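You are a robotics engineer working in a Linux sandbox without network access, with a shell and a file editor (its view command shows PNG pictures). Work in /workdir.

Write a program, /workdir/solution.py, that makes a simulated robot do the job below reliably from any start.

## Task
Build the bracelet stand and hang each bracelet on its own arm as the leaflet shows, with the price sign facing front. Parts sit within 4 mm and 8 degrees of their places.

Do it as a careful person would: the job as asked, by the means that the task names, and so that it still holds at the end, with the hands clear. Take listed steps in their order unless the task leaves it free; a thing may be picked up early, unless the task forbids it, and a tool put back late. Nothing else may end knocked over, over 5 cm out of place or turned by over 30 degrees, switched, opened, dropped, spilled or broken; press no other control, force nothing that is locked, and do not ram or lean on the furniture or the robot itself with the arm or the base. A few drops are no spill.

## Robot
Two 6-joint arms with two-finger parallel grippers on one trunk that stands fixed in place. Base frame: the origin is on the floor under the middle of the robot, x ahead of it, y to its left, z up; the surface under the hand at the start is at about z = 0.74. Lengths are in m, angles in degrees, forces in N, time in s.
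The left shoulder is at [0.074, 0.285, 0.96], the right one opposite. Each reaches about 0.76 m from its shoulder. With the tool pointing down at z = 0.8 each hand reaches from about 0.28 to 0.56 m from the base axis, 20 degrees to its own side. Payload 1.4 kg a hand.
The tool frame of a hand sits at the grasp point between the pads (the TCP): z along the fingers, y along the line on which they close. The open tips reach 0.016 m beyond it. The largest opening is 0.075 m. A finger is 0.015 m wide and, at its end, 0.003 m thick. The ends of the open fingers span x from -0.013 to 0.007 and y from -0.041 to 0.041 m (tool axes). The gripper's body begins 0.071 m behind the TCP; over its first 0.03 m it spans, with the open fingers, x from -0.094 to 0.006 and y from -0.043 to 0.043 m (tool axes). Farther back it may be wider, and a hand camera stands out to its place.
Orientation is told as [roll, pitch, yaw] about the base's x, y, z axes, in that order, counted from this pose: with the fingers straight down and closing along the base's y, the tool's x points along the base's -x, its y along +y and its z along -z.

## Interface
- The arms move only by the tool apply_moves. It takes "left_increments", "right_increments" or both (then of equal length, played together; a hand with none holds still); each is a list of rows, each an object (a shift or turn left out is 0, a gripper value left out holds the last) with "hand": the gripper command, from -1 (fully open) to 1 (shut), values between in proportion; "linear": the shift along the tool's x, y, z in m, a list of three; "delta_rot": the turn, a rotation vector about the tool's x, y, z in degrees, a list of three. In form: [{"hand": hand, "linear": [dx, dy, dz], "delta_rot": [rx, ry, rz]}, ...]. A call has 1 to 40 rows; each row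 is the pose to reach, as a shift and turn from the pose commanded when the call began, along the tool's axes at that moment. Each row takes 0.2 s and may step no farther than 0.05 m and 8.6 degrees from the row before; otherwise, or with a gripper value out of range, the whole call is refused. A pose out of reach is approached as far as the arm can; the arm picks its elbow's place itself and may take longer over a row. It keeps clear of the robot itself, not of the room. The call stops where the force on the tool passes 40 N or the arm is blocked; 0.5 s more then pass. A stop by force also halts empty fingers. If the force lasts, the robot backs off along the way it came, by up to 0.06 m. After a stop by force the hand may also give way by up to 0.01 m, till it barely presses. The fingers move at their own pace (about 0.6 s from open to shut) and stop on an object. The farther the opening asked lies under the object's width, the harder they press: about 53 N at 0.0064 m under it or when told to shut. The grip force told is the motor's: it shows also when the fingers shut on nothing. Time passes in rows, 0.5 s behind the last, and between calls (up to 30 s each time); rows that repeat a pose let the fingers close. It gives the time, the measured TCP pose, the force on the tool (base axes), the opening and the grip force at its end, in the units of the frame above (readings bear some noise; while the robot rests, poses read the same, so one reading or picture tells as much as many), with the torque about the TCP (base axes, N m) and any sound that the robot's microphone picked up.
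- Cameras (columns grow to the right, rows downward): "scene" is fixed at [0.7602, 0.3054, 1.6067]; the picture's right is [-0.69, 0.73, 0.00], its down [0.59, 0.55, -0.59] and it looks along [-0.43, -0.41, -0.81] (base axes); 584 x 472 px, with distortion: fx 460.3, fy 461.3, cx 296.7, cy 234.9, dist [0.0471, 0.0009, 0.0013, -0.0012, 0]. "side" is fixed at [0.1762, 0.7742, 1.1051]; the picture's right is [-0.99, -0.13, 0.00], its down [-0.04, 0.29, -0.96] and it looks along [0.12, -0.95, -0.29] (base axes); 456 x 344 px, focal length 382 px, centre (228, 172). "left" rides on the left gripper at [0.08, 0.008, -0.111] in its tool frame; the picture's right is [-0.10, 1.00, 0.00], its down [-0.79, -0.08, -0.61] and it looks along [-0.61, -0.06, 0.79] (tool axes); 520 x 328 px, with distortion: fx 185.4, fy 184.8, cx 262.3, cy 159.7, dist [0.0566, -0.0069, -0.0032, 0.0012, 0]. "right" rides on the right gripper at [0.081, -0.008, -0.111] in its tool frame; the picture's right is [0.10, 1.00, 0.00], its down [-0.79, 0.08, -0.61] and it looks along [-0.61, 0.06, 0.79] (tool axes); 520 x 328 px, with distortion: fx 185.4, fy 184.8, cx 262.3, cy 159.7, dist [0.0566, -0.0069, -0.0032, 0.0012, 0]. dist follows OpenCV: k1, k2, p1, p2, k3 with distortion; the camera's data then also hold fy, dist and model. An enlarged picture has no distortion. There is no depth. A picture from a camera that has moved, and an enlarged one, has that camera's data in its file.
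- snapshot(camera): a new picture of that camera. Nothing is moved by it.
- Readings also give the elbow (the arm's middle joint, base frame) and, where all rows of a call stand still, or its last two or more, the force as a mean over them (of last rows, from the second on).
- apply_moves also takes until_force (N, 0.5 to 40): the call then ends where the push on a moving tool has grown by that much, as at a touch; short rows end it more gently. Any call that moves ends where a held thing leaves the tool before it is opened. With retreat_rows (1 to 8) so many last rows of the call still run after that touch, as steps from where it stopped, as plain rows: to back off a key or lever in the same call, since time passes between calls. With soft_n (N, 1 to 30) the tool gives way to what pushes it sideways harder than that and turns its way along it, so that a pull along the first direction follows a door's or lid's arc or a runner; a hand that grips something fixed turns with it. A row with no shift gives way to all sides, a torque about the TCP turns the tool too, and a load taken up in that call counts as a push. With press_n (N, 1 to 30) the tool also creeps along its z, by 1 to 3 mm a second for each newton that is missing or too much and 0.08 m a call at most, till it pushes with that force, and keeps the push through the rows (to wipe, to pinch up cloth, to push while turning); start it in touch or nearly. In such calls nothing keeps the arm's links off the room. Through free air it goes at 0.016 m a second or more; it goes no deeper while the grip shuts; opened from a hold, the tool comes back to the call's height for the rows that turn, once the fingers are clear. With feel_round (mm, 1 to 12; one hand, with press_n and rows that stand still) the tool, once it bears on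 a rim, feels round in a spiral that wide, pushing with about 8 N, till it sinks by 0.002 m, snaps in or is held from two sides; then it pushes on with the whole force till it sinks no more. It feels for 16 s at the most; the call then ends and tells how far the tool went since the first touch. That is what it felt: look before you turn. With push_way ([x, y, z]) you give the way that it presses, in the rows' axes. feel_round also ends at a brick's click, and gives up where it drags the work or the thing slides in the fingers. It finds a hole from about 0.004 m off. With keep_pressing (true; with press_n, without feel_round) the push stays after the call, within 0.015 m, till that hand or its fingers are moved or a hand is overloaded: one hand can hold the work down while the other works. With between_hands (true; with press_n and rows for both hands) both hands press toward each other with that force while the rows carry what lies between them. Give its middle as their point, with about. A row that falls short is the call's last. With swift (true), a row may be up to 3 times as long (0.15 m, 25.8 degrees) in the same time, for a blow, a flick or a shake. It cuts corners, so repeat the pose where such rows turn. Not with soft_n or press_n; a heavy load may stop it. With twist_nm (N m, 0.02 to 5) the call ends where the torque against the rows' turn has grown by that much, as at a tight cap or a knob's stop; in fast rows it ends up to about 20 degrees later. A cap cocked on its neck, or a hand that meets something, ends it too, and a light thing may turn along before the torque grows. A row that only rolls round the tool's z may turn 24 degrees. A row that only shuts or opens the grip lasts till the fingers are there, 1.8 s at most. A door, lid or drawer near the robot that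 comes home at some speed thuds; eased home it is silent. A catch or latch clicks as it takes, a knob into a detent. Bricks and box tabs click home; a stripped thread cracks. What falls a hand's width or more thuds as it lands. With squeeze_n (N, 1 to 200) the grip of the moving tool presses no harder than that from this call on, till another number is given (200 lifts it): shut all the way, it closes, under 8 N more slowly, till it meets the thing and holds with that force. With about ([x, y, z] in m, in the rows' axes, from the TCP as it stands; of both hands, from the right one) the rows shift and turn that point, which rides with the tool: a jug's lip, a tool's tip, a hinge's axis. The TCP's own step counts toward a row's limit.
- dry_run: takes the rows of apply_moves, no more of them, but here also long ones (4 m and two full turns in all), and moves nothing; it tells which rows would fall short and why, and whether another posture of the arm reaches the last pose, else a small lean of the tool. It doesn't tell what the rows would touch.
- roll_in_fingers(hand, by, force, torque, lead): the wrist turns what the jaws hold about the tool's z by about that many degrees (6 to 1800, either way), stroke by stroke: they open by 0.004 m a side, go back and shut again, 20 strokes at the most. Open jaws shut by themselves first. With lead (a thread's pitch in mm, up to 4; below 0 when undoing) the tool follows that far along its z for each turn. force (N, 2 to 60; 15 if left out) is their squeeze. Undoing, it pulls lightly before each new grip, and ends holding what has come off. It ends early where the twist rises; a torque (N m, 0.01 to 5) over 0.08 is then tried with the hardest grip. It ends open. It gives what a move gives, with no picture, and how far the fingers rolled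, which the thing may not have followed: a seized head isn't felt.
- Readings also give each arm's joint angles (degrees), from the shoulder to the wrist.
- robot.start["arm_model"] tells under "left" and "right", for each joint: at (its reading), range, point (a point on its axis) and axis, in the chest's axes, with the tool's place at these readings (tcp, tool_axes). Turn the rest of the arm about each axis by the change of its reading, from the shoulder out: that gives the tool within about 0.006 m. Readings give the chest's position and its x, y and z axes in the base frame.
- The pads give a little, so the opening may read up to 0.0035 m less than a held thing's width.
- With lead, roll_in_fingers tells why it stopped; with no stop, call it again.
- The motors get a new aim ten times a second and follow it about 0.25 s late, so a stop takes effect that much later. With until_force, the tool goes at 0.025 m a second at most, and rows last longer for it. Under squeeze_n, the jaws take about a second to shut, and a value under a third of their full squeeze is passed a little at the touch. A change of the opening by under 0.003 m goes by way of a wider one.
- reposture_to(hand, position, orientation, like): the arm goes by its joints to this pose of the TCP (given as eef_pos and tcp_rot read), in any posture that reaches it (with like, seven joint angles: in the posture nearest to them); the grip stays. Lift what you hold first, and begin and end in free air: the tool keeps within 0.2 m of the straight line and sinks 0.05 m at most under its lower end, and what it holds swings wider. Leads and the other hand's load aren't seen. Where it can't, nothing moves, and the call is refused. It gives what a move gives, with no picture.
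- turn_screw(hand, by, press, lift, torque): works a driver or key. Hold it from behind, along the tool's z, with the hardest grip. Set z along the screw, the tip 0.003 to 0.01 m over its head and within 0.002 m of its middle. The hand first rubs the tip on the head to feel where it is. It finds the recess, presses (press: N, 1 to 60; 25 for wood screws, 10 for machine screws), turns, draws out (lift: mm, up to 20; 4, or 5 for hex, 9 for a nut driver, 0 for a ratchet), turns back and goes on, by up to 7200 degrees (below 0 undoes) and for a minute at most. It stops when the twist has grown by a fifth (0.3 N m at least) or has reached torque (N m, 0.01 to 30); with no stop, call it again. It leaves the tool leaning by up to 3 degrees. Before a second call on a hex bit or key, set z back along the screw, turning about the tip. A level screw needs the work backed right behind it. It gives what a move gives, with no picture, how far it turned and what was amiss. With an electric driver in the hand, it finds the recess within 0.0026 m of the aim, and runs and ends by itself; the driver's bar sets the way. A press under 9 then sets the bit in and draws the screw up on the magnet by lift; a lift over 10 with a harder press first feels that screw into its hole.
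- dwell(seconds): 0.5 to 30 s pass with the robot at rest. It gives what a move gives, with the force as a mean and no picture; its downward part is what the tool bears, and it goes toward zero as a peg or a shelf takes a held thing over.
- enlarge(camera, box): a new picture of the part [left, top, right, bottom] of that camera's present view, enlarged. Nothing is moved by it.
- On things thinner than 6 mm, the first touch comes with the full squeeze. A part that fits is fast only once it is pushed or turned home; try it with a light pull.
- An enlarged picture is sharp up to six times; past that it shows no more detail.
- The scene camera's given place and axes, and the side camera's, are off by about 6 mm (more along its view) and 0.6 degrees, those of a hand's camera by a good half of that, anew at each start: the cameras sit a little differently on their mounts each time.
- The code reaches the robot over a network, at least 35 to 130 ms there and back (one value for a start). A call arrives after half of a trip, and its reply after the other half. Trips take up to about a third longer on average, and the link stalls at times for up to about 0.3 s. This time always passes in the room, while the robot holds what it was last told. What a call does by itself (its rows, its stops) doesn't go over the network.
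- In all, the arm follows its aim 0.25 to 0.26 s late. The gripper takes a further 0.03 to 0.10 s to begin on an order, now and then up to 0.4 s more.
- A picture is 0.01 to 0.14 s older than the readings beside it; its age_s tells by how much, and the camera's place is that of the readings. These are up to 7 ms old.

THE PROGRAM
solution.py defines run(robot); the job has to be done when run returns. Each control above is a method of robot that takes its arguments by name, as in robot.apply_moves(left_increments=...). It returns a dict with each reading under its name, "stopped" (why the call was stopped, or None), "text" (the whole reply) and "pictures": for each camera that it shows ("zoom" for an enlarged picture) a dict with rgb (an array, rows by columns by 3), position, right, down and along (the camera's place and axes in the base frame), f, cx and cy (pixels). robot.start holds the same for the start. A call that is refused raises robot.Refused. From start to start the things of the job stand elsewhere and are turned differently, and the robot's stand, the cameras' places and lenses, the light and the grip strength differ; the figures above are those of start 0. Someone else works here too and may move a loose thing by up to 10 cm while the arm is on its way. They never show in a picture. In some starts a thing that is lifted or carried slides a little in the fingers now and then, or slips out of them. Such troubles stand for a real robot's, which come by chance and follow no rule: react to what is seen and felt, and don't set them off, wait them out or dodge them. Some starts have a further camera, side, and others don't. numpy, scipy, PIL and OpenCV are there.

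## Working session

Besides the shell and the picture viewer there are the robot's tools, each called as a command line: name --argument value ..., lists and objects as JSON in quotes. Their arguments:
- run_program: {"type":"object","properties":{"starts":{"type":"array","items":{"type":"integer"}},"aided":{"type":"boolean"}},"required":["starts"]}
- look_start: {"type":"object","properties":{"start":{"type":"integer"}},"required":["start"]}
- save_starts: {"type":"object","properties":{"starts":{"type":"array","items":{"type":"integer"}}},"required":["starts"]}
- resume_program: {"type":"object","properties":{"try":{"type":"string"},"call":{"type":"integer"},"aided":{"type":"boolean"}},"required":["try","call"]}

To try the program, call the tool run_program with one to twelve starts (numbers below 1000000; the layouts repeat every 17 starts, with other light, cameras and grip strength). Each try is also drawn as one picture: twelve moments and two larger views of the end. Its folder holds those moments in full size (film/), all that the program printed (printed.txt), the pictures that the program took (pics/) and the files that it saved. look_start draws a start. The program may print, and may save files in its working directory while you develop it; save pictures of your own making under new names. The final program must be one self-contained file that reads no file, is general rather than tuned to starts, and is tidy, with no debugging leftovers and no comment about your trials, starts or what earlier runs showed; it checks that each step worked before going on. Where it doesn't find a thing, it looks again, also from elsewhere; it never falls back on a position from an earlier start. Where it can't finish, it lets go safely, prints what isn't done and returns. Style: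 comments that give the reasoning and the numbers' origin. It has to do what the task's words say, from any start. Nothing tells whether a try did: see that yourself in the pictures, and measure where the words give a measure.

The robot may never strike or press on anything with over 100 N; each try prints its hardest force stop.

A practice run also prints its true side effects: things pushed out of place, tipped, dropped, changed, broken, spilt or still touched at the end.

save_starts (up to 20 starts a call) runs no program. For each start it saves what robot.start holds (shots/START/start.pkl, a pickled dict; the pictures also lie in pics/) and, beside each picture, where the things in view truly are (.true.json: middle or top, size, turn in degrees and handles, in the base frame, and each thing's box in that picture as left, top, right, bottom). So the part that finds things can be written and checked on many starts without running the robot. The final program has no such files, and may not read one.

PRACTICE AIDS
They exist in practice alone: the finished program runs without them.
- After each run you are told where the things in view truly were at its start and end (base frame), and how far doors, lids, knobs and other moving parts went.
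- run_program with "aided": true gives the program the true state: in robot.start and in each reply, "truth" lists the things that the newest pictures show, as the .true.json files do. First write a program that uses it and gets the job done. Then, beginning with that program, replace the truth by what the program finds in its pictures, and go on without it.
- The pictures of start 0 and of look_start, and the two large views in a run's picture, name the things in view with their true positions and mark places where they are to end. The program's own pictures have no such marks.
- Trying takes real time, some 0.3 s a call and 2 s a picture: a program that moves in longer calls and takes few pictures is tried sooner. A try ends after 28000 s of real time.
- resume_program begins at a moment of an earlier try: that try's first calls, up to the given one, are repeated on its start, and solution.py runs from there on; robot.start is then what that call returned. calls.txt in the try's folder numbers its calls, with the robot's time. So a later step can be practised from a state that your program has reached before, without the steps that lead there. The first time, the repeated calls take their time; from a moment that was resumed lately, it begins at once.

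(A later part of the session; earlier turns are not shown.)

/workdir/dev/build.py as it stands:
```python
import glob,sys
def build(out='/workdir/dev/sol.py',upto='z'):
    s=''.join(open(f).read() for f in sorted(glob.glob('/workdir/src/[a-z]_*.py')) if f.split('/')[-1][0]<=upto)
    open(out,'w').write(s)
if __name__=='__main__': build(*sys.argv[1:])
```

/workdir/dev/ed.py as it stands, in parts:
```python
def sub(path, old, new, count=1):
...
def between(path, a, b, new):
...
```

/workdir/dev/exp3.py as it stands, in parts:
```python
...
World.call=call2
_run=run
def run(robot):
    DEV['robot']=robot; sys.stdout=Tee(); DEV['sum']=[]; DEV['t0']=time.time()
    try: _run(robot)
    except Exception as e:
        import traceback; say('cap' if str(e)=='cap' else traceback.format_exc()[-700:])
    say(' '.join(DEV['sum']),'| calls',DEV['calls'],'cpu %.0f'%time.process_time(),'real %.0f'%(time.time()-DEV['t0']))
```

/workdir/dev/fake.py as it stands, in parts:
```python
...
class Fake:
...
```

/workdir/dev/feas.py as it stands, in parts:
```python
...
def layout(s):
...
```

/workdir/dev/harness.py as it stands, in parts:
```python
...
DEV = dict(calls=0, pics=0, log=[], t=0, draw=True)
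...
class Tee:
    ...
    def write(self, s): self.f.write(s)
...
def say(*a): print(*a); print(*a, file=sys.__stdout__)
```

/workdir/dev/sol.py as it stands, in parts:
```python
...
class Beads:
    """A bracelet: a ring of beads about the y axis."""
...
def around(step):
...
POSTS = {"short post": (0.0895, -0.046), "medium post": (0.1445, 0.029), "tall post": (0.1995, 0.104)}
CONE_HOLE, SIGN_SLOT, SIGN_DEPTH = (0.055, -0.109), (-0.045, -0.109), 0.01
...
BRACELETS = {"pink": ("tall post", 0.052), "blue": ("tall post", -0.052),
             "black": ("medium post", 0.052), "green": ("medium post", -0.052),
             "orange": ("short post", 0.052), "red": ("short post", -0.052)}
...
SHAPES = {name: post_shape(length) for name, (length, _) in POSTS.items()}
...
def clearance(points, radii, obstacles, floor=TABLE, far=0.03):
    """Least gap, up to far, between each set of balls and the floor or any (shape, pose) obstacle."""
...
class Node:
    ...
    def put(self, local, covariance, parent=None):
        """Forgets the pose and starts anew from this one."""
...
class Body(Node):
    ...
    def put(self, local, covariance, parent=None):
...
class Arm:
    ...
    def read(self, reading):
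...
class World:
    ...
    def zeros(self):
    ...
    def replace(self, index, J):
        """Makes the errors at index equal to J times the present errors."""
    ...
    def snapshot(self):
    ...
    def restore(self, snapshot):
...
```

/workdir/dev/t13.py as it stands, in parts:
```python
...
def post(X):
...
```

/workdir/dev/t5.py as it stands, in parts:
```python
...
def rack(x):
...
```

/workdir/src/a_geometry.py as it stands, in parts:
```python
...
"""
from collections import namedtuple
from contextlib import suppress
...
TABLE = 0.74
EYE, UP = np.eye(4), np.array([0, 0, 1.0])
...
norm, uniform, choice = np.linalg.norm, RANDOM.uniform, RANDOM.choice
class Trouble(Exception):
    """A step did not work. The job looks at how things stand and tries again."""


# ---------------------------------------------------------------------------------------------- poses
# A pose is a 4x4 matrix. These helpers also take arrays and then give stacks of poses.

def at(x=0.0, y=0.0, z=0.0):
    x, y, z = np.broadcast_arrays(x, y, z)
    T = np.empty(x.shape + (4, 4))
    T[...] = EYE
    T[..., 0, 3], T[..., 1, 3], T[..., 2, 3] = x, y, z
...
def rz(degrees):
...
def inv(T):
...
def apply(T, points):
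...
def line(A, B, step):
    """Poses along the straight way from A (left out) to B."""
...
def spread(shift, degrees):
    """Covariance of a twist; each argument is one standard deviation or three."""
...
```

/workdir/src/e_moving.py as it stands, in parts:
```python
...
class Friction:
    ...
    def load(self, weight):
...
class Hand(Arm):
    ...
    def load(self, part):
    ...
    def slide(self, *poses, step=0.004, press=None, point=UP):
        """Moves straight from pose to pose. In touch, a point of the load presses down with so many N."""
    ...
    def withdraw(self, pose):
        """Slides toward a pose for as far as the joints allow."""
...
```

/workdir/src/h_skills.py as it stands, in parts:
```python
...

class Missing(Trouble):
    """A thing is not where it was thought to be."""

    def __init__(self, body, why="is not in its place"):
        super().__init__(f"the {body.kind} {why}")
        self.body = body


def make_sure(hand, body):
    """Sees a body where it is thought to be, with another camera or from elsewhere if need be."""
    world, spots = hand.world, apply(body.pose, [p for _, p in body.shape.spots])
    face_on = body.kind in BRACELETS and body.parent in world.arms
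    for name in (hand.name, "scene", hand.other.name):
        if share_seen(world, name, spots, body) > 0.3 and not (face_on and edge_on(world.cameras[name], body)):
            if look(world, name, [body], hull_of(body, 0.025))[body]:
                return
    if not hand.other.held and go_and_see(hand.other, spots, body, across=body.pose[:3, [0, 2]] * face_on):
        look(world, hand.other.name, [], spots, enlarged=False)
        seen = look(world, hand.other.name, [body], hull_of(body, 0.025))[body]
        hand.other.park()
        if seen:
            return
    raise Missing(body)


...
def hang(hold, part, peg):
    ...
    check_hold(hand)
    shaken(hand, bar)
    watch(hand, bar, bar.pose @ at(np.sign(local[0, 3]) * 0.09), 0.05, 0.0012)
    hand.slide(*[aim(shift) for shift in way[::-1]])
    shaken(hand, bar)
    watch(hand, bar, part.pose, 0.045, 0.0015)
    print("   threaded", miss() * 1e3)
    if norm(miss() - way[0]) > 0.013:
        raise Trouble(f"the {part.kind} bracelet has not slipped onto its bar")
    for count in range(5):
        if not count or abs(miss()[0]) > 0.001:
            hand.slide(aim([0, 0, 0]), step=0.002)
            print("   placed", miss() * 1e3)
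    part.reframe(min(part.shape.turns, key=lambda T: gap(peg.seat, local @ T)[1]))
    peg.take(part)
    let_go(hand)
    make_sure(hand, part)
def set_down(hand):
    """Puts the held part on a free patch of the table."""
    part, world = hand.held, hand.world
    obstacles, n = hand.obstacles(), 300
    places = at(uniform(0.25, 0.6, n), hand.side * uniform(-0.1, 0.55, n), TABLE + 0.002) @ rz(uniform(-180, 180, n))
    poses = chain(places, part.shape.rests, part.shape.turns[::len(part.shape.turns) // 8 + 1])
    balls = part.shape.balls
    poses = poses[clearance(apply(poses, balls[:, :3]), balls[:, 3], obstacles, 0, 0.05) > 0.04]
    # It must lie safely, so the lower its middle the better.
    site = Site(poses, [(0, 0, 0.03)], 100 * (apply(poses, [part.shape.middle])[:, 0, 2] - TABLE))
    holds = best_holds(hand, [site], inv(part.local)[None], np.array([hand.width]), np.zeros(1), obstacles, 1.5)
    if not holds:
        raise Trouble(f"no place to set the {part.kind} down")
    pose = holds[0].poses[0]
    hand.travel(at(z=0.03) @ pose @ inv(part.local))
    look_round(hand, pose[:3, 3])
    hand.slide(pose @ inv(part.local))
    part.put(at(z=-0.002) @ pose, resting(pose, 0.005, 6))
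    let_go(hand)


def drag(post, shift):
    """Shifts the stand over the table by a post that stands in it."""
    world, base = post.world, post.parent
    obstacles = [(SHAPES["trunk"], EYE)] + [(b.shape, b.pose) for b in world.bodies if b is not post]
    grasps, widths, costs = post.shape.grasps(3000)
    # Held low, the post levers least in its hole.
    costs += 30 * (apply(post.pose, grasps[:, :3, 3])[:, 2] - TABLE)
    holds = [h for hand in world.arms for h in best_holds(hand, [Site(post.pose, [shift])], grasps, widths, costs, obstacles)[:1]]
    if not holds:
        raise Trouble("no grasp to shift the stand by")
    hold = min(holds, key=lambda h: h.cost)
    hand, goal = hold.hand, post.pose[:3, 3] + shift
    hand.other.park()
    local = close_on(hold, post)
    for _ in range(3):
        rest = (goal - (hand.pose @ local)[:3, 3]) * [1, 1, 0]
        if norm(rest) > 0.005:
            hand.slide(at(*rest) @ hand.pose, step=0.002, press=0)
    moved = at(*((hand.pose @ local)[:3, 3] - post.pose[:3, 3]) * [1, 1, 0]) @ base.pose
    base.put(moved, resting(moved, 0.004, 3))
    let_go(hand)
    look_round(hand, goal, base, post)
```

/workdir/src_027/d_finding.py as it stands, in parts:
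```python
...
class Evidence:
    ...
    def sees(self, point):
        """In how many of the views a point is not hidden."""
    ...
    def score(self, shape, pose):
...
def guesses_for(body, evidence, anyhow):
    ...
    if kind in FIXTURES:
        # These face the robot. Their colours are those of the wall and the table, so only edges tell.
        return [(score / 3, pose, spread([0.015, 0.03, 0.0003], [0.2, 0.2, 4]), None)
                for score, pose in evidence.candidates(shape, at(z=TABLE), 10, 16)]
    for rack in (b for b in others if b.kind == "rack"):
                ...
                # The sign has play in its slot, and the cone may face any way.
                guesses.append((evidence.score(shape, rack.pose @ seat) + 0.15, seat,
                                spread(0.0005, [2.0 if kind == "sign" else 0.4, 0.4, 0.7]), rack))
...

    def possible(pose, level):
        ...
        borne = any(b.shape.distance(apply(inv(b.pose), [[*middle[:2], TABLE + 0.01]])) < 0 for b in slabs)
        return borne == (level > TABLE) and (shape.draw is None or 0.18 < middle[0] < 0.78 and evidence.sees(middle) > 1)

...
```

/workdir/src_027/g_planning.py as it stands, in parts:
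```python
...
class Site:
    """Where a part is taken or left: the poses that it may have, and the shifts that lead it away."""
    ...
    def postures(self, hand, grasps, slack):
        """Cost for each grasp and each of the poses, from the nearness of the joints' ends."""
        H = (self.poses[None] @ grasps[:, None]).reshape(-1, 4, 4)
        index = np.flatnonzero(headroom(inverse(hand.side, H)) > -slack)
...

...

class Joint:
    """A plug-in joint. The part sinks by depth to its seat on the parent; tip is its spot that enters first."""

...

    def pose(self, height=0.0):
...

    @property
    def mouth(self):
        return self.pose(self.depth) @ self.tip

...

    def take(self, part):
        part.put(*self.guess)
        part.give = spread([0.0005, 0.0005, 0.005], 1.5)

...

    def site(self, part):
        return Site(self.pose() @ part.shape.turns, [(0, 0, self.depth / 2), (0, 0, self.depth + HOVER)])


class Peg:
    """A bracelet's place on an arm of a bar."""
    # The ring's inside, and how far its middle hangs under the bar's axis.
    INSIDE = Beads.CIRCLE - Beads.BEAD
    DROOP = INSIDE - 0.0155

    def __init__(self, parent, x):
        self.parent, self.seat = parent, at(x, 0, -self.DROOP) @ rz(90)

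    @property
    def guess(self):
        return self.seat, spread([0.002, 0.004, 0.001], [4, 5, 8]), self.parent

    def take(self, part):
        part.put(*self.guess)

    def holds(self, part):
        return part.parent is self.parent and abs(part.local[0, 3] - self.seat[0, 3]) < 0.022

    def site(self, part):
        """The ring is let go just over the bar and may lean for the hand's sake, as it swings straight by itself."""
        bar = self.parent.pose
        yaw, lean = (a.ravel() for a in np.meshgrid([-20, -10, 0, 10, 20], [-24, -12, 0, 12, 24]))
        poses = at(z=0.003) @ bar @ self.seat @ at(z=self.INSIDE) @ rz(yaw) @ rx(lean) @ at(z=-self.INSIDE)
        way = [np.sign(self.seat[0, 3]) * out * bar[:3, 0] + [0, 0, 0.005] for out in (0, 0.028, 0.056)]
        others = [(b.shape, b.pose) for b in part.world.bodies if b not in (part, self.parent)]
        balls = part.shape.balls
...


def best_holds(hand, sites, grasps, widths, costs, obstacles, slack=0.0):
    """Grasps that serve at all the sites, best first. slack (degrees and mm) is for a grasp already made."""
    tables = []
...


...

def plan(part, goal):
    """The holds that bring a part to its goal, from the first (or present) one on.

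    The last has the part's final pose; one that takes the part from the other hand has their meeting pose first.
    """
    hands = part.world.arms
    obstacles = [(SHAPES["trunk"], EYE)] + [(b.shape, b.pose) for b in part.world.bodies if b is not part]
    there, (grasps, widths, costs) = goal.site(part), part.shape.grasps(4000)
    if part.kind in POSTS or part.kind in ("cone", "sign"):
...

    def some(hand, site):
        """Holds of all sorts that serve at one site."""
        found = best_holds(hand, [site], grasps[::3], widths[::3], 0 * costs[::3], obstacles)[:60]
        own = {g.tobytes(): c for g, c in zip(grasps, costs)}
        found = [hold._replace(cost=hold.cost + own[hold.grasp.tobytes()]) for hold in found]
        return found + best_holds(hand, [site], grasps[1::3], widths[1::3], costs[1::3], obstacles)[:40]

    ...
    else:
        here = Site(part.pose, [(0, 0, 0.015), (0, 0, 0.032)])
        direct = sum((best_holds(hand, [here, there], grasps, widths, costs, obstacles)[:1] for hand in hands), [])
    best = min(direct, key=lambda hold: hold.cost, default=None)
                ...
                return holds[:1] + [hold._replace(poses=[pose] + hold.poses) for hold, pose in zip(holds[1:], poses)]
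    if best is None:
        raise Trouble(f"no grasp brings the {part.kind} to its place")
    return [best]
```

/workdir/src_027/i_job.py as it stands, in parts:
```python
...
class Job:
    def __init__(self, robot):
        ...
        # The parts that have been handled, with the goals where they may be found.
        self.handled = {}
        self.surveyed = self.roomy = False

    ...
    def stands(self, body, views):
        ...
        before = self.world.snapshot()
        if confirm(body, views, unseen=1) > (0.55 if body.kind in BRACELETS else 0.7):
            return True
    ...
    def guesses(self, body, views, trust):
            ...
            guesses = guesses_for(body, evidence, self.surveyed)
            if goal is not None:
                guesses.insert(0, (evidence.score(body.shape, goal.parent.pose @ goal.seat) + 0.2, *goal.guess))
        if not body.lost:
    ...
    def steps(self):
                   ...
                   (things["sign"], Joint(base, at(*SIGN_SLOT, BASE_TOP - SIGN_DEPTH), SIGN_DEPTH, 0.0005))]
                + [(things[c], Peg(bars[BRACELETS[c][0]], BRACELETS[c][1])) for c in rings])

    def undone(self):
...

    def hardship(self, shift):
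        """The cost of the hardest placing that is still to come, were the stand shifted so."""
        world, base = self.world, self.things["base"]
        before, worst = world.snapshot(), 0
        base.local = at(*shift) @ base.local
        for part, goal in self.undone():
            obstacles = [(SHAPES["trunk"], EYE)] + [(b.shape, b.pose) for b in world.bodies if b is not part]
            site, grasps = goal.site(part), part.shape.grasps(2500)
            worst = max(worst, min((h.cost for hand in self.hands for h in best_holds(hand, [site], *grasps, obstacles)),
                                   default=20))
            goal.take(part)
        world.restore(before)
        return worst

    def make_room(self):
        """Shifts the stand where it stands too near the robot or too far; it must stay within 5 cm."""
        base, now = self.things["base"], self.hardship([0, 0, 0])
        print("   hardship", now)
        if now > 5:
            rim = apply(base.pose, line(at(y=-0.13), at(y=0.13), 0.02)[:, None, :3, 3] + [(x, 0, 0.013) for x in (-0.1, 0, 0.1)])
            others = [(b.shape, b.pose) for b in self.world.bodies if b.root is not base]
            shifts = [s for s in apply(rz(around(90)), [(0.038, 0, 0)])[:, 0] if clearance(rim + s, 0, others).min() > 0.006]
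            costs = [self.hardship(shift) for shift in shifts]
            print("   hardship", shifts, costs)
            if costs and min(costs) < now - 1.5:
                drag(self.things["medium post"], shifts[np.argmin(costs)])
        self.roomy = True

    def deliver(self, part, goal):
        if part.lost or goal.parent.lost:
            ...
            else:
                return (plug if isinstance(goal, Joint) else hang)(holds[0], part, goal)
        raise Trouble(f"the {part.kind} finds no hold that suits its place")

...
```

```bash
cd /workdir/dev; python - <<'EOF'
from ed import sub, between
sub('h_skills.py','''        raise Trouble(f"the {part.kind} bracelet has not slipped onto its bar")''','''        hand.withdraw(at(*way[-1] - way[0]) @ hand.pose)
        raise Missing(part, "bracelet has not slipped onto its bar")''')
sub('g_planning.py','''        """Cost for each grasp and each of the poses, from the nearness of the joints' ends."""
        H = (self.poses[None] @ grasps[:, None]).reshape(-1, 4, 4)''','''        """Cost for each grasp and each of the poses, from the nearness of the joints' ends."""
        H, slack = (self.poses[None] @ grasps[:, None]).reshape(-1, 4, 4), min(slack, 1.0)''')
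sub('g_planning.py','''class Joint:
''','''def unthreading(bar, x):
    """The shifts that lead a bracelet from x on a bar to 22 mm past its end, with the bar in its middle."""
    return [np.sign(x) * out * bar.pose[:3, 0] + [0, 0, 0.008] for out in np.linspace(0, 0.108 - abs(x), 3)]


def origin(part):
    """The site at which a part is taken: a bracelet that hangs is slid off its bar, all else is lifted."""
    hangs = part.kind in BRACELETS and part.parent is not None
    return Site(part.pose, unthreading(part.parent, part.local[0, 3]) if hangs else [(0, 0, 0.015), (0, 0, 0.032)])


class Joint:
''')
between('g_planning.py','''    @property
    def guess(self):
        """The pose of a part in this joint''','''        part.give = spread([0.0005, 0.0005, 0.005]''','''    def guesses(self):
        """Poses that a part may have been left in here, each with its covariance and parent."""
        return [(self.seat, spread([0.0003, 0.0003, 0.001], 0.7), self.parent)]

    def take(self, part):
        part.put(*self.guesses()[0])
''')
between('g_planning.py','''class Peg:''','''    def site(self, part):
        """The ring is let go''','''class Peg:
    """A bracelet's place on an arm of a bar. Unless exact, any place on that arm will do."""
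    # The ring's inside, and how far its middle hangs under the bar's axis.
    INSIDE = Beads.CIRCLE - Beads.BEAD
    DROOP = INSIDE - 0.0155

    def __init__(self, parent, x, exact):
        self.parent, self.seat, self.exact = parent, at(x, 0, -self.DROOP) @ rz(90), exact

    def guesses(self):
        return [(at(x) @ self.seat, spread([0.001, 0.004, 0.001], [3, 6, 8]), self.parent)
                for x in (0, -0.012, 0.012, -0.024, 0.024)]

    def take(self, part):
        part.put(*self.guesses()[0])

    def holds(self, part):
        # The task allows 4 mm and 8 degrees; the rest is left to the error of sight.
        off, askew = abs(part.local[0, 3] - self.seat[0, 3]), np.degrees(np.arccos(min(abs(part.local[0, 1]), 1)))
        return part.parent is self.parent and (off < 0.0033 and askew < 7 if self.exact else off < 0.03)

''')
sub('g_planning.py','''        way = [np.sign(self.seat[0, 3]) * out * bar[:3, 0] + [0, 0, 0.005] for out in (0, 0.028, 0.056)]
''','''        way = unthreading(self.parent, self.seat[0, 3])
''')
sub('g_planning.py','''"""Grasps that serve at all the sites, best first. slack (degrees and mm) is for a grasp already made."""''',
 '''"""Grasps that serve at all the sites, best first. With slack the hand may graze things by so many mm."""''')
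sub('g_planning.py','''def plan(part, goal):''','''def plan(part, goal, slack=0):''')
sub('g_planning.py','''one that takes the part from the other hand has their meeting pose first.
''','''one that takes the part from the other hand has their meeting pose first.
    A part at the very end of the reach calls for more samples and for slack: a finger may brush the table.
''')
sub('g_planning.py','part.shape.grasps(4000)','part.shape.grasps(4000 * (1 + 2 * slack))')
sub('g_planning.py','0 * costs[::3], obstacles)[:60]','0 * costs[::3], obstacles, slack)[:60]')
sub('g_planning.py','costs[1::3], obstacles)[:40]','costs[1::3], obstacles, slack)[:40]')
sub('g_planning.py','np.zeros(1), obstacles, 1.5)','np.zeros(1), obstacles, slack + 1.5)')
sub('g_planning.py','''        here = Site(part.pose, [(0, 0, 0.015), (0, 0, 0.032)])
        direct = sum((best_holds(hand, [here, there], grasps, widths, costs, obstacles)[:1] for hand in hands), [])''',
'''        here = origin(part)
        direct = sum((best_holds(hand, [here, there], grasps, widths, costs, obstacles, slack)[:1] for hand in hands), [])''')
sub('g_planning.py','''    if best is None:
        raise Trouble(f"no grasp brings the {part.kind} to its place")
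    return [best]''','''    if best is None and slack == 4:
        raise Missing(part, "has no grasp that brings it to its place")
    return [best] if best else plan(part, goal, slack + 2)''')
between('h_skills.py','class Missing(Trouble):','def make_sure(','')
sub('a_geometry.py','''tries again."""
''','''tries again."""


class Missing(Trouble):
    """A thing may not be where it was thought to be."""

    def __init__(self, body, why="is not in its place"):
        super().__init__(f"the {body.kind} {why}")
        self.body = body
''')
sub('a_geometry.py','from collections import namedtuple','from collections import Counter, namedtuple')
sub('i_job.py','''        self.handled = {}
''','''        self.handled, self.deliveries = {}, Counter()
''')
sub('i_job.py','''            if goal is not None:
                guesses.insert(0, (evidence.score(body.shape, goal.parent.pose @ goal.seat) + 0.2, *goal.guess))''',
'''            for guess in goal.guesses()[::-1] if goal else ():
                guesses.insert(0, (evidence.score(body.shape, goal.parent.pose @ guess[0]) + 0.2, *guess))''')
sub('i_job.py','''                + [(things[c], Peg(bars[BRACELETS[c][0]], BRACELETS[c][1])) for c in rings])''',
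'''                # A bracelet that has come to hang askew is hung anew, twice at the most.
                + [(things[c], Peg(bars[BRACELETS[c][0]], BRACELETS[c][1], self.deliveries[things[c]] < 3)) for c in rings])''')
sub('i_job.py','''            else:
                return (plug''','''            else:
                self.deliveries[part] += 1
                return (plug''')
sub('i_job.py','> (0.55 if body.kind in BRACELETS else 0.7)','> 0.7')
# --- false look-alikes behind the leaflet
sub('d_finding.py','evidence.score(shape, rack.pose @ seat) + 0.15','evidence.score(shape, rack.pose @ seat) + 0.25')
sub('d_finding.py','''        return borne == (level > TABLE) and (shape.draw is None or 0.18 < middle[0] < 0.78 and evidence.sees(middle) > 1)''',
'''        # The leaflet's pictures and the wall behind it are full of look-alikes.
        behind = any(x > -0.005 and abs(y) < 0.3 for b in others if b.kind == "leaflet" and not b.lost
                     for x, y, _ in apply(inv(b.pose), [middle]))
        return borne == (level > TABLE) and (
            shape.draw is None or 0.17 < middle[0] < 0.78 and not behind and evidence.sees(middle) > 1)''')
EOF
python build.py; cat t39.py; cat > t48.py <<'EOF'
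import sys; sys.argv,args=sys.argv[:1],sys.argv[1:]
from fake import *
for s in map(int,args):
    R=Fake(s); job=Job(R); W=job.world; k=0; slots=list(job.slots.values())
    for n,(kind,T) in layout(s).items():
        if kind=='trunk': continue
        if kind=='bar': k+=1; n=f'bar {k}'
        (slots.pop() if kind=='slot' else job.things[n]).local=T
    base=job.things['base']
    for part,goal in job.undone()[:3]: goal.take(part)
    for shift in ([0,0,0],[.042,0,0],[-.042,0,0]):
        before=W.snapshot(); base.local=at(*shift)@base.local; out=[]; t=time.time()
        for part,goal in job.undone():
            obstacles=[(SHAPES["trunk"],EYE)]+[(b.shape,b.pose) for b in W.bodies if b is not part]
            site,grasps=goal.site(part),part.shape.grasps(800 if part.kind in BRACELETS else 2500)
            out.append(min((h.cost for hand in job.hands for h in best_holds(hand,[site],*grasps,obstacles)),default=20)); goal.take(part)
        W.restore(before); print(s,'%5.0f'%(shift[0]*1e3),' '.join('%4.1f'%c for c in out),'| %.1f'%sum(out),'%.0fs'%(time.time()-t),flush=True)
        if max(out)<2.5 and not shift[0]: break
EOF
export OMP_NUM_THREADS=1 OPENBLAS_NUM_THREADS=1; (python t48.py 0 2 4 6 8 10 12 14 16 > /tmp/a.txt & python t48.py 1 3 5 7 9 11 13 15 > /tmp/b.txt; wait); cat /tmp/a.txt /tmp/b.txt | sort -n -s -k1,1
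```

```text
from dbg import *
from feas import layout
import time,sys,io,contextlib
def trial(s):
    job=Job(type('R',(),dict(start=load(s)))); W=job.world; t0=time.time()
    def sv():
        i=0; V=[]
        for h,k,r,p in survey(s):
            for a in W.arms: a.read(r)
            if k in('open','shut'):
                v=View(W,h,p); arm=W.cameras[h].parent; m=Match(v,[Fingertip(arm,1),Fingertip(arm,-1)],6,.8)
                if m.score>.55: m.commit()
                W.remove(v)
            elif k=='view':
                if i%7!=1: V.append(View(W,h,p)); V[-1].attach(None)
                i+=1
        return V
    job.survey=sv; doubt=[]; job.look_closer=lambda b,*a:doubt.append(b.kind)
    pic=dict(load(s)['pictures']['scene']); 
    K=np.array([[pic['f'],0,pic['cx']],[0,pic['fy'],pic['cy']],[0,0,1]]); K2=K.copy(); K2[1,1]=K2[0,0]
    pic['rgb']=cv2.undistort(pic['rgb'],K,np.array(pic['dist']),None,K2)
    sol.picture=lambda w,n:View(w,n,pic)
    with contextlib.redirect_stdout(io.StringIO()): job.take_stock()
    L=layout(s); fix=L['base'][1]@inv(job.things['base'].pose); out=[]
    for n,b in job.things.items():
        c=[T for k,T in L.values() if k==b.kind]
        if c:
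            d,a=gap(chain(np.array(c),b.shape.turns),fix@b.pose); i=np.argmin(d+a/1000)
            if d[i]>.012 or a[i]>8: out.append(f'{n} {d[i]*1e3:.0f}/{a[i]:.0f}')
    print(s,'base %.0f/%.0f'%tuple(np.array(gap(L['base'][1],job.things['base'].pose))*[1e3,1]),out,'doubt',doubt,'%.0fs'%(time.time()-t0),flush=True)
for s in sys.argv[1:]: trial(int(s))
0     0  0.7  1.3  1.3 20.0 20.0  0.7  0.6  1.3  0.9  2.0  1.4 | 50.3 20s
0    42  0.7  1.3  1.3  2.4  0.4  0.7  0.6  1.2  0.8  1.7  1.4 | 12.4 19s
0   -42  0.7  1.3  3.1 20.0 20.0  0.8  0.6  1.6  0.9  5.2  2.4 | 56.7 19s
1     0  0.9  0.7  0.7  2.5  1.7  0.6  0.6  5.7  5.5  2.4  2.5 | 23.9 17s
1    42  1.5  0.8  0.7  3.1  6.5  0.6  0.6  8.5  5.8  2.5  2.8 | 33.4 16s
1   -42  0.7  0.7  0.7  2.1  0.9  0.7  0.7  4.6  9.4  2.4  2.5 | 25.4 16s
2     0  0.7  1.3  1.3  2.1  3.9  0.6  0.6  0.9  0.9  1.4  1.4 | 15.2 19s
2    42  0.8  1.3  1.3  1.8  0.3  0.6  0.6  0.8  0.8  1.4  1.4 | 11.1 19s
2   -42  0.7  1.3  1.6 20.0 20.0  0.6  0.7  0.9  0.9  1.4  1.4 | 49.5 20s
3     0  0.8  1.3  1.3  1.8  0.4  0.6  0.6  1.0  0.8  1.5  1.4 | 11.5 20s
4     0  0.8  1.3  1.3  1.5  0.5  0.6  0.5  0.8  0.7  1.4  1.4 | 10.7 18s
5     0  1.4  1.4  1.3  1.3  0.3  0.5  0.5  0.8  0.7  1.0  0.9 | 10.1 16s
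6     0  0.7  1.3  1.3  2.0  2.3  0.6  0.6  0.9  0.9  1.4  1.4 | 13.4 20s
7     0  1.4  1.3  1.3  1.2  0.5  0.5  0.5  0.7  0.7  0.9  0.7 | 9.9 16s
8     0  1.4  1.3  1.3  1.3  0.3  0.5  0.5  0.7  0.7  1.0  0.7 | 9.8 18s
9     0  0.8  1.3  1.3  1.3  0.5  0.5  0.5  0.8  0.7  1.4  1.4 | 10.5 20s
10     0  1.4  1.3  1.3  1.2  0.3  0.5  0.6  0.7  0.7  1.3  1.3 | 10.7 20s
11     0  0.7  0.7  0.7  3.1  0.9  0.6  0.7  5.9  3.9  2.6  2.4 | 22.3 15s
11    42  0.8  0.7  0.7 20.0  2.1  0.6  0.6  7.0  5.4  3.1  2.4 | 43.7 15s
11   -42  0.7  0.7  0.7  2.4  0.6  0.7  0.7 20.0  3.0  2.5  2.4 | 34.4 17s
12     0  1.4  1.3  1.3  1.2  0.3  0.5  0.5  0.8  0.7  1.4  1.3 | 10.8 19s
13     0  0.7  0.7  0.7  1.4  0.6  1.4  1.0  2.9  2.6  2.5  2.4 | 16.8 18s
13    42  0.7  0.7  0.7  1.6  0.7  0.7  0.7  4.2  2.8  2.5  2.4 | 17.7 17s
13   -42  0.7  0.7  0.7  1.3  0.4  2.5  1.5  2.7  2.5  2.5  2.5 | 18.0 19s
14     0  1.4  1.3  1.3  1.2  0.4  0.5  0.5  0.7  0.7  1.3  1.3 | 10.7 19s
15     0  0.7  1.3  1.3  1.8  0.4  0.6  0.6  0.9  0.9  1.4  1.4 | 11.3 20s
16     0  1.4  1.4  1.3  1.2  0.5  0.5  0.6  0.7  0.7  0.8  0.7 | 9.8 16s
```

```bash
cd /workdir/dev; python - <<'EOF'
from ed import sub, between
between('i_job.py','    def hardship(self, shift):','    def deliver(self','''    def hardship(self, shift):
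        """What placing the cone and the sign, at the very front, would cost were the stand shifted so."""
        world, base = self.world, self.things["base"]
        before, total = world.snapshot(), 0
        base.local = at(*shift) @ base.local
        for part, goal in self.undone():
            if part.kind in ("cone", "sign"):
                site, grasps, obstacles = goal.site(part), part.shape.grasps(3000), scenery(part)
                total += min((h.cost for hand in self.hands for h in best_holds(hand, [site], *grasps, obstacles)), default=20)
            goal.take(part)
        world.restore(before)
        return total

    def make_room(self):
        """Shifts the stand where it stands too near the robot or too far; it must stay within 5 cm."""
        base, now = self.things["base"], self.hardship([0, 0, 0])
        print("   hardship", now)
        if now > 7:
            rim = apply(base.pose, line(at(y=-0.13), at(y=0.13), 0.02)[:, None, :3, 3] + [(x, 0, 0.013) for x in (-0.1, 0, 0.1)])
            others = [(b.shape, b.pose) for b in self.world.bodies if b.root is not base]
            shifts = [s for s in apply(rz(around(90)), [(0.042, 0, 0)])[:, 0] if clearance(rim + s, 0, others).min() > 0.003]
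            costs = [self.hardship(shift) for shift in shifts]
            print("   hardship", shifts, costs)
            if costs and min(costs) < now - 3:
                drag(self.things["medium post"], shifts[np.argmin(costs)])
        self.roomy = True

''')
sub('g_planning.py','''def best_holds(''','''def scenery(part):
    """The obstacles that stay while a part is handled."""
    return [(SHAPES["trunk"], EYE)] + [(b.shape, b.pose) for b in part.world.bodies if b is not part]


def best_holds(''')
sub('g_planning.py','''    hands = part.world.arms
    obstacles = [(SHAPES["trunk"], EYE)] + [(b.shape, b.pose) for b in part.world.bodies if b is not part]
''','''    hands, obstacles = part.world.arms, scenery(part)
''')
sub('h_skills.py','''    world, base = post.world, post.parent
    obstacles = [(SHAPES["trunk"], EYE)] + [(b.shape, b.pose) for b in world.bodies if b is not post]
''','''    world, base, obstacles = post.world, post.parent, scenery(post)
''')
sub('h_skills.py','if norm(rest) > 0.005:','if norm(rest) > 0.003:')
sub('h_skills.py','''    for _ in range(3):
        rest = (goal - (hand.pose @ local)[:3, 3]) * [1, 1, 0]
        if norm(rest) > 0.003:
            hand.slide(at(*rest) @ hand.pose, step=0.002, press=0)
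''','''    # The arm trails by as much as the stand's friction bends it, so each pull adds what the last one lacked.
    lag = np.zeros(3)
    for count in range(5):
        rest = (goal - (hand.pose @ local)[:3, 3]) * [1, 1, 0]
        if norm(rest) > 0.003:
            lag += rest * 0.7 * (count > 0)
            hand.slide(at(*rest + lag) @ hand.pose, step=0.002, press=0)
''')
EOF
sed -n '/^drag/,/RECOVER/p' ../runs/027_start17/log.txt | cut -c1-140 | grep -v ">>"; python - <<'EOF'
import json,glob
print(json.load(open(glob.glob('/workdir/shots/0/pics/*scene.true.json')[0])).keys(), json.load(open(glob.glob('/workdir/shots/0/pics/*scene.true.json')[0]))['things'][:2])
EOF
```

```text
drag c242 t514 cpu201 medium post
  p72 c246 right f191 medium post True 0.99/0.96/101 moved 2.8/0.4 +3/3
  p73 c248 right f251 medium post True 0.98/0.95/168 moved 1.7/0.2 +3/3
  slide c249 miss [-1.6 -2.  -0.8] 0.5 deg Fz -1 w 38.2 
  p74 c250 right f191 medium post True 1.00/1.00/119 moved 0.7/0.1 +3/3
  slide c251 miss [-0.1 -0.1 -0.1] 0.4 deg Fz -0 w 38.2 
  slide c253 miss [-20.   -1.3   1.1] 4.3 deg Fz -1 w 23.0 
  slide c254 miss [-11.5  -0.7   0.3] 2.5 deg Fz -1 w 23.0 
  slide c255 miss [-8.4  0.4 -0.1] 1.7 deg Fz 0 w 23.0 
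Trying again: right arm: pose out of reach
RECOVER 256 right arm: pose out of reach
dict_keys(['time_s', 'things']) [{'name': 'stand base', 'centre': [0.278, -0.158, 0.753], 'size': [0.2, 0.26, 0.026], 'yaw': -104.0, 'tilt': 0, 'foot_top_z': [0.74, 0.766], 'box': [224, 170, 365, 278]}, {'name': 'short post', 'centre': [0.593, -0.492, 0.785], 'size': [0.024, 0.024, 0.09], 'yaw': 150.0, 'tilt': 0, 'foot_top_z': [0.74, 0.829], 'box': [80, 195, 101, 225]}]
```

```bash
cd /workdir/dev; python - <<'EOF'
from ed import sub, between
sub('h_skills.py','lag += rest * 0.7 * (count > 0)','lag += rest * 0.5 * (count > 0)')
sub('h_skills.py','so each pull adds what the last one lacked','so each pull adds some of what the last one lacked')
sub('i_job.py','[(0.042, 0, 0)]','[(0.04, 0, 0)]')
s=open('exp3.py').read()
s=s.replace("    say(' '.join(DEV['sum'])","""    try: say(verdict(robot))
    except Exception as e: say('no verdict',repr(e))
    say(' '.join(DEV['sum'])""")
s=s.replace("_run=run\n",'''def verdict(robot):
    r=robot.snapshot(camera='scene')
    if 'truth' not in r: return ''
    T=r['truth']; T=T['things'] if isinstance(T,dict) else T; json.dump(T,open('truth.json','w'))
    b=next(t for t in T if t['name']=='stand base'); B=at(*b['centre'][:2],TABLE)@rz(b['yaw']); out=[]; n=0
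    Z={'short post':(.793,.836),'medium post':(.820,.891),'tall post':(.848,.946)}
    want=[(k,0,POSTS[k][1],Z[k][0],90) for k in POSTS]+[(' bar',0,POSTS[k][1],Z[k][1],180) for k in POSTS]+[('cone',*CONE_HOLE,.790,1),('sign',*SIGN_SLOT,.781,360)]
    want+=[(c+' stone',x,POSTS[k][1],Z[k][1]-.012,180) for c,(k,x) in BRACELETS.items()]
    for k,x,y,z,per in want:
        c=[(apply(inv(B),[t['centre']])[0]-[x,y,z-TABLE],t) for t in T if k in t['name']]
        if not c: out.append(k+' unseen'); continue
        e,t=min(c,key=lambda c:norm(c[0])); a=(t['yaw']-b['yaw']-90*('stone' in k)+per/2)%per-per/2
        if 'stone' in k: out.append('%s %.0f/%.0f'%(k[:3],norm(e)*1e3,a)+'!'*int(norm(e)>.004 or abs(a)>8))
        elif norm(e)>.003 or abs(a)>5: out.append(f'BAD {k} {e*1e3} {a:.0f}')
    return 'truth: '+' '.join(out)
_run=run
''')
open('exp3.py','w').write(s)
EOF
python build.py; export OMP_NUM_THREADS=1 OPENBLAS_NUM_THREADS=1; (python fake.py 0 7 11 4 > /tmp/a.txt 2>&1 & python fake.py 1 13 12 8 > /tmp/b.txt 2>&1; wait); cat /tmp/a.txt /tmp/b.txt | cut -c1-600
```

```text
0 drag[0.04 0.   0.  ] | undone 0 calls 223 dry 29 t 843 cpu 40
7  | undone 0 calls 201 dry 3 t 703 cpu 20
11 take_over:orange take_over:green | undone 0 calls 220 dry 0 t 785 cpu 66
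4  | undone 0 calls 214 dry 8 t 780 cpu 19
1 take_over:red | undone 0 calls 220 dry 4 t 822 cpu 50
13  | undone 0 calls 209 dry 9 t 720 cpu 46
12  | undone 0 calls 203 dry 5 t 719 cpu 23
8  | undone 0 calls 200 dry 4 t 705 cpu 21
```

```bash
cd /workdir && wc -l src/*.py && cat dev/mk.sh && cat dev/exp3.py && cat dev/harness.py && ls runs | tail -20
```

```text
   226 src/a_geometry.py
   333 src/b_shapes.py
   490 src/c_world.py
   168 src/d_finding.py
   297 src/e_moving.py
   147 src/f_looking.py
   242 src/g_planning.py
   319 src/h_skills.py
   265 src/i_job.py
  2487 total
#!/bin/bash
# usage: mk.sh exp   -> solution.py = src + harness + exp
cd /workdir; python dev/build.py; cat dev/sol.py dev/harness.py dev/$1.py > solution.py; python -m py_compile solution.py
_deliver=Job.deliver
def deliver(self,part,goal):
    checkpoint(self); c=DEV['calls']; _deliver(self,part,goal)
    print('DONE',part.kind,DEV['calls']-c,to_twist(inv(goal.seat)@part.local)*MM); DEV['sum'].append(f"{part.kind.split()[0]}:{DEV['calls']-c}")
Job.deliver=deliver
_recover=Job.recover
def recover(self,trouble,failures):
    DEV['sum'].append(f"[c{DEV['calls']} p{DEV['pics']} {trouble}]"); print('RECOVER',DEV['calls'],trouble); checkpoint(self,str(trouble),getattr(trouble,'body',None),failures); _recover(self,trouble,failures)
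Job.recover=recover
_call2=World.call
def call2(self,control,**a):
    if DEV['calls']>DEV.get('cap',1200) or time.time()-DEV['t0']>3600: raise RuntimeError('cap')
    return _call2(self,control,**a)
World.call=call2
def verdict(robot):
    r=robot.snapshot(camera='scene')
    if 'truth' not in r: return ''
    T=r['truth']; T=T['things'] if isinstance(T,dict) else T; json.dump(T,open('truth.json','w'))
    b=next(t for t in T if t['name']=='stand base'); B=at(*b['centre'][:2],TABLE)@rz(b['yaw']); out=[]; n=0
    Z={'short post':(.793,.836),'medium post':(.820,.891),'tall post':(.848,.946)}
    want=[(k,0,POSTS[k][1],Z[k][0],90) for k in POSTS]+[(' bar',0,POSTS[k][1],Z[k][1],180) for k in POSTS]+[('cone',*CONE_HOLE,.790,1),('sign',*SIGN_SLOT,.781,360)]
    want+=[(c+' stone',x,POSTS[k][1],Z[k][1]-.012,180) for c,(k,x) in BRACELETS.items()]
    for k,x,y,z,per in want:
        c=[(apply(inv(B),[t['centre']])[0]-[x,y,z-TABLE],t) for t in T if k in t['name']]
        if not c: out.append(k+' unseen'); continue
        e,t=min(c,key=lambda c:norm(c[0])); a=(t['yaw']-b['yaw']-90*('stone' in k)+per/2)%per-per/2
        if 'stone' in k: out.append('%s %.0f/%.0f'%(k[:3],norm(e)*1e3,a)+'!'*int(norm(e)>.004 or abs(a)>8))
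        elif norm(e)>.003 or abs(a)>5: out.append(f'BAD {k} {e*1e3} {a:.0f}')
    return 'truth: '+' '.join(out)
_run=run
def run(robot):
    DEV['robot']=robot; sys.stdout=Tee(); DEV['sum']=[]; DEV['t0']=time.time()
    try: _run(robot)
    except Exception as e:
        import traceback; say('cap' if str(e)=='cap' else traceback.format_exc()[-700:])
    try: say(verdict(robot))
    except Exception as e: say('no verdict',repr(e))
    say(' '.join(DEV['sum']),'| calls',DEV['calls'],'cpu %.0f'%time.process_time(),'real %.0f'%(time.time()-DEV['t0']))


# ======================================================================= development only
import os, pickle, time, json, io, zlib
np.set_printoptions(precision=1, suppress=True, linewidth=200)
DEV = dict(calls=0, pics=0, log=[], t=0, draw=True)
MM = np.array([1e3] * 3 + [57.3] * 3)
def sig(world, a, b): return np.sqrt(abs(np.diag(world.doubt(a, b)))) * MM
def overlay(view, bodies, z=1):
    W = view.world; im = cv2.resize(view.rgb, None, fx=z, fy=z, interpolation=cv2.INTER_CUBIC); C = inv(view.pose)
    for b, col in zip(bodies, [(0, 255, 255), (255, 255, 0)] * 20):
        P, u, n = view.trace(b.shape, C @ b.pose, [(o.shape, C @ o.pose, -2e-4) for o in W.bodies if o is not b], b.kind != 'fingertip')
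        for x, y in (u + .5) * z - .5: cv2.circle(im, (int(round(x * 16)), int(round(y * 16))), 10, col, -1, cv2.LINE_AA, 4)
    return im
_fit = fit
def fit(view, bodies, extras=(), shifted=True):
    before = [inv(view.pose) @ b.pose for b in bodies]
    state = io.BytesIO(); Saver(state).dump((view, bodies, extras, shifted))
    v = _fit(view, bodies, extras, shifted); DEV['pics'] += 1
    os.makedirs('dbg', exist_ok=True)
    if False in v.values(): open(f"dbg/{DEV['pics']:03d}.pk", 'wb').write(zlib.compress(state.getvalue(), 1))
    print(f"  p{DEV['pics']} c{DEV['calls']} {view.name} f{view.f:.0f}", '; '.join(f"{b.kind} {v[b]} %.2f/%.2f/%d" % view.matched.get(b, (0, 0, 0)) + " moved %.1f/%.1f" % tuple(np.array(gap(T, inv(view.pose) @ b.pose)) * [1e3, 1]) for b, T in zip(bodies, before)), '+%d/%d' % (sum(b in view.matched for b in extras), len(extras)) if extras else '')
    os.makedirs('dbg', exist_ok=True); im = overlay(view, [*bodies, *extras]); cv2.putText(im, f"p{DEV['pics']} {view.name}", (4, 14), 0, .5, (255, 255, 255), 1)
    cv2.imwrite(f"dbg/{DEV['pics']:03d}.jpg", im[..., ::-1], [1, 90])
    return v
_call = World.call
def call(self, control, **a):
    r = _call(self, control, **a); DEV['calls'] += 1; DEV['reply'] = r; DEV['t'] = r.get('t', DEV['t'])
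    extra = [l for l in r['text'].split('\n') if not l.startswith(('t:', 'left_', 'right_', 'chest', 'left joints', 'right joints'))]
    if extra and control != 'enlarge': print('  >>', DEV['calls'], control, extra)
    return r
World.call = call
def traced(name):
    f = globals()[name]
    def g(*a, **k):
        print(f"{name} c{DEV['calls']} t{DEV['t']:.0f} cpu{time.process_time():.0f}", *[x.kind if isinstance(x, Body) else x.name if isinstance(x, Hand) else '%s cost %.1f at %s' % (x.hand.name, x.cost, inv(x.grasp)[:3, 3] * 1e3) for x in a if isinstance(x, (Body, Hand, Hold))])
        return f(*a, **k)
    globals()[name] = g
for n in 'pick take_over plug hang go_and_see set_down drag'.split(): traced(n)
_slide = Hand.slide
def slide(self, *poses, **k):
    _slide(self, *poses, **k)
    P = self.held.local if self.held else EYE
    print(f"  slide c{DEV['calls']} miss", ((self.pose @ P)[:3, 3] - (poses[-1] @ P)[:3, 3]) * 1e3, '%.1f deg' % gap(self.pose, poses[-1])[1], 'Fz %.0f' % self.wrench[2], 'w %.1f' % (self.opening * 1e3), 'kg %.2f' % self.friction.trim[12] if self.held else '')
Hand.slide = slide
class Saver(pickle.Pickler):
    def persistent_id(self, o):
        if isinstance(o, Shape): return next(k for k, s in SHAPES.items() if s is o)
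        if o is DEV.get('robot') and o is not None: return 'ROBOT'
        if isinstance(o, type) and o.__module__ == Hand.__module__: return 'class:' + o.__name__
class Loader(pickle.Unpickler):
    def persistent_load(self, k): return DEV['robot'] if k == 'ROBOT' else globals()[k[6:]] if k.startswith('class:') else SHAPES[k]
def checkpoint(job, *more):
    with open(f"ck{DEV['calls']}.pkl", 'wb') as f: Saver(f).dump((job, more, DEV['calls'], DEV['pics']))
    print('checkpoint', DEV['calls'], 't', DEV['t'])
def restore(path):
    job, more, DEV['calls'], DEV['pics'] = Loader(open(path, 'rb')).load()
    return (job, *more)
import sys
class Tee:
    """keeps the long log in a file, so that the tool's reply stays short"""
    def __init__(self): self.f = open('log.txt', 'w', buffering=1)
    def write(self, s): self.f.write(s)
    def flush(self): pass
def say(*a): print(*a); print(*a, file=sys.__stdout__)
025_start3
025_start4
025_start9
026_start0
026_start3
026_start4
026_start9
027_start17
027_start18
027_start19
027_start22
027_start23
027_start24
027_start25
027_start26
027_start27
027_start28
028_start18
029_start18
030_start17
```

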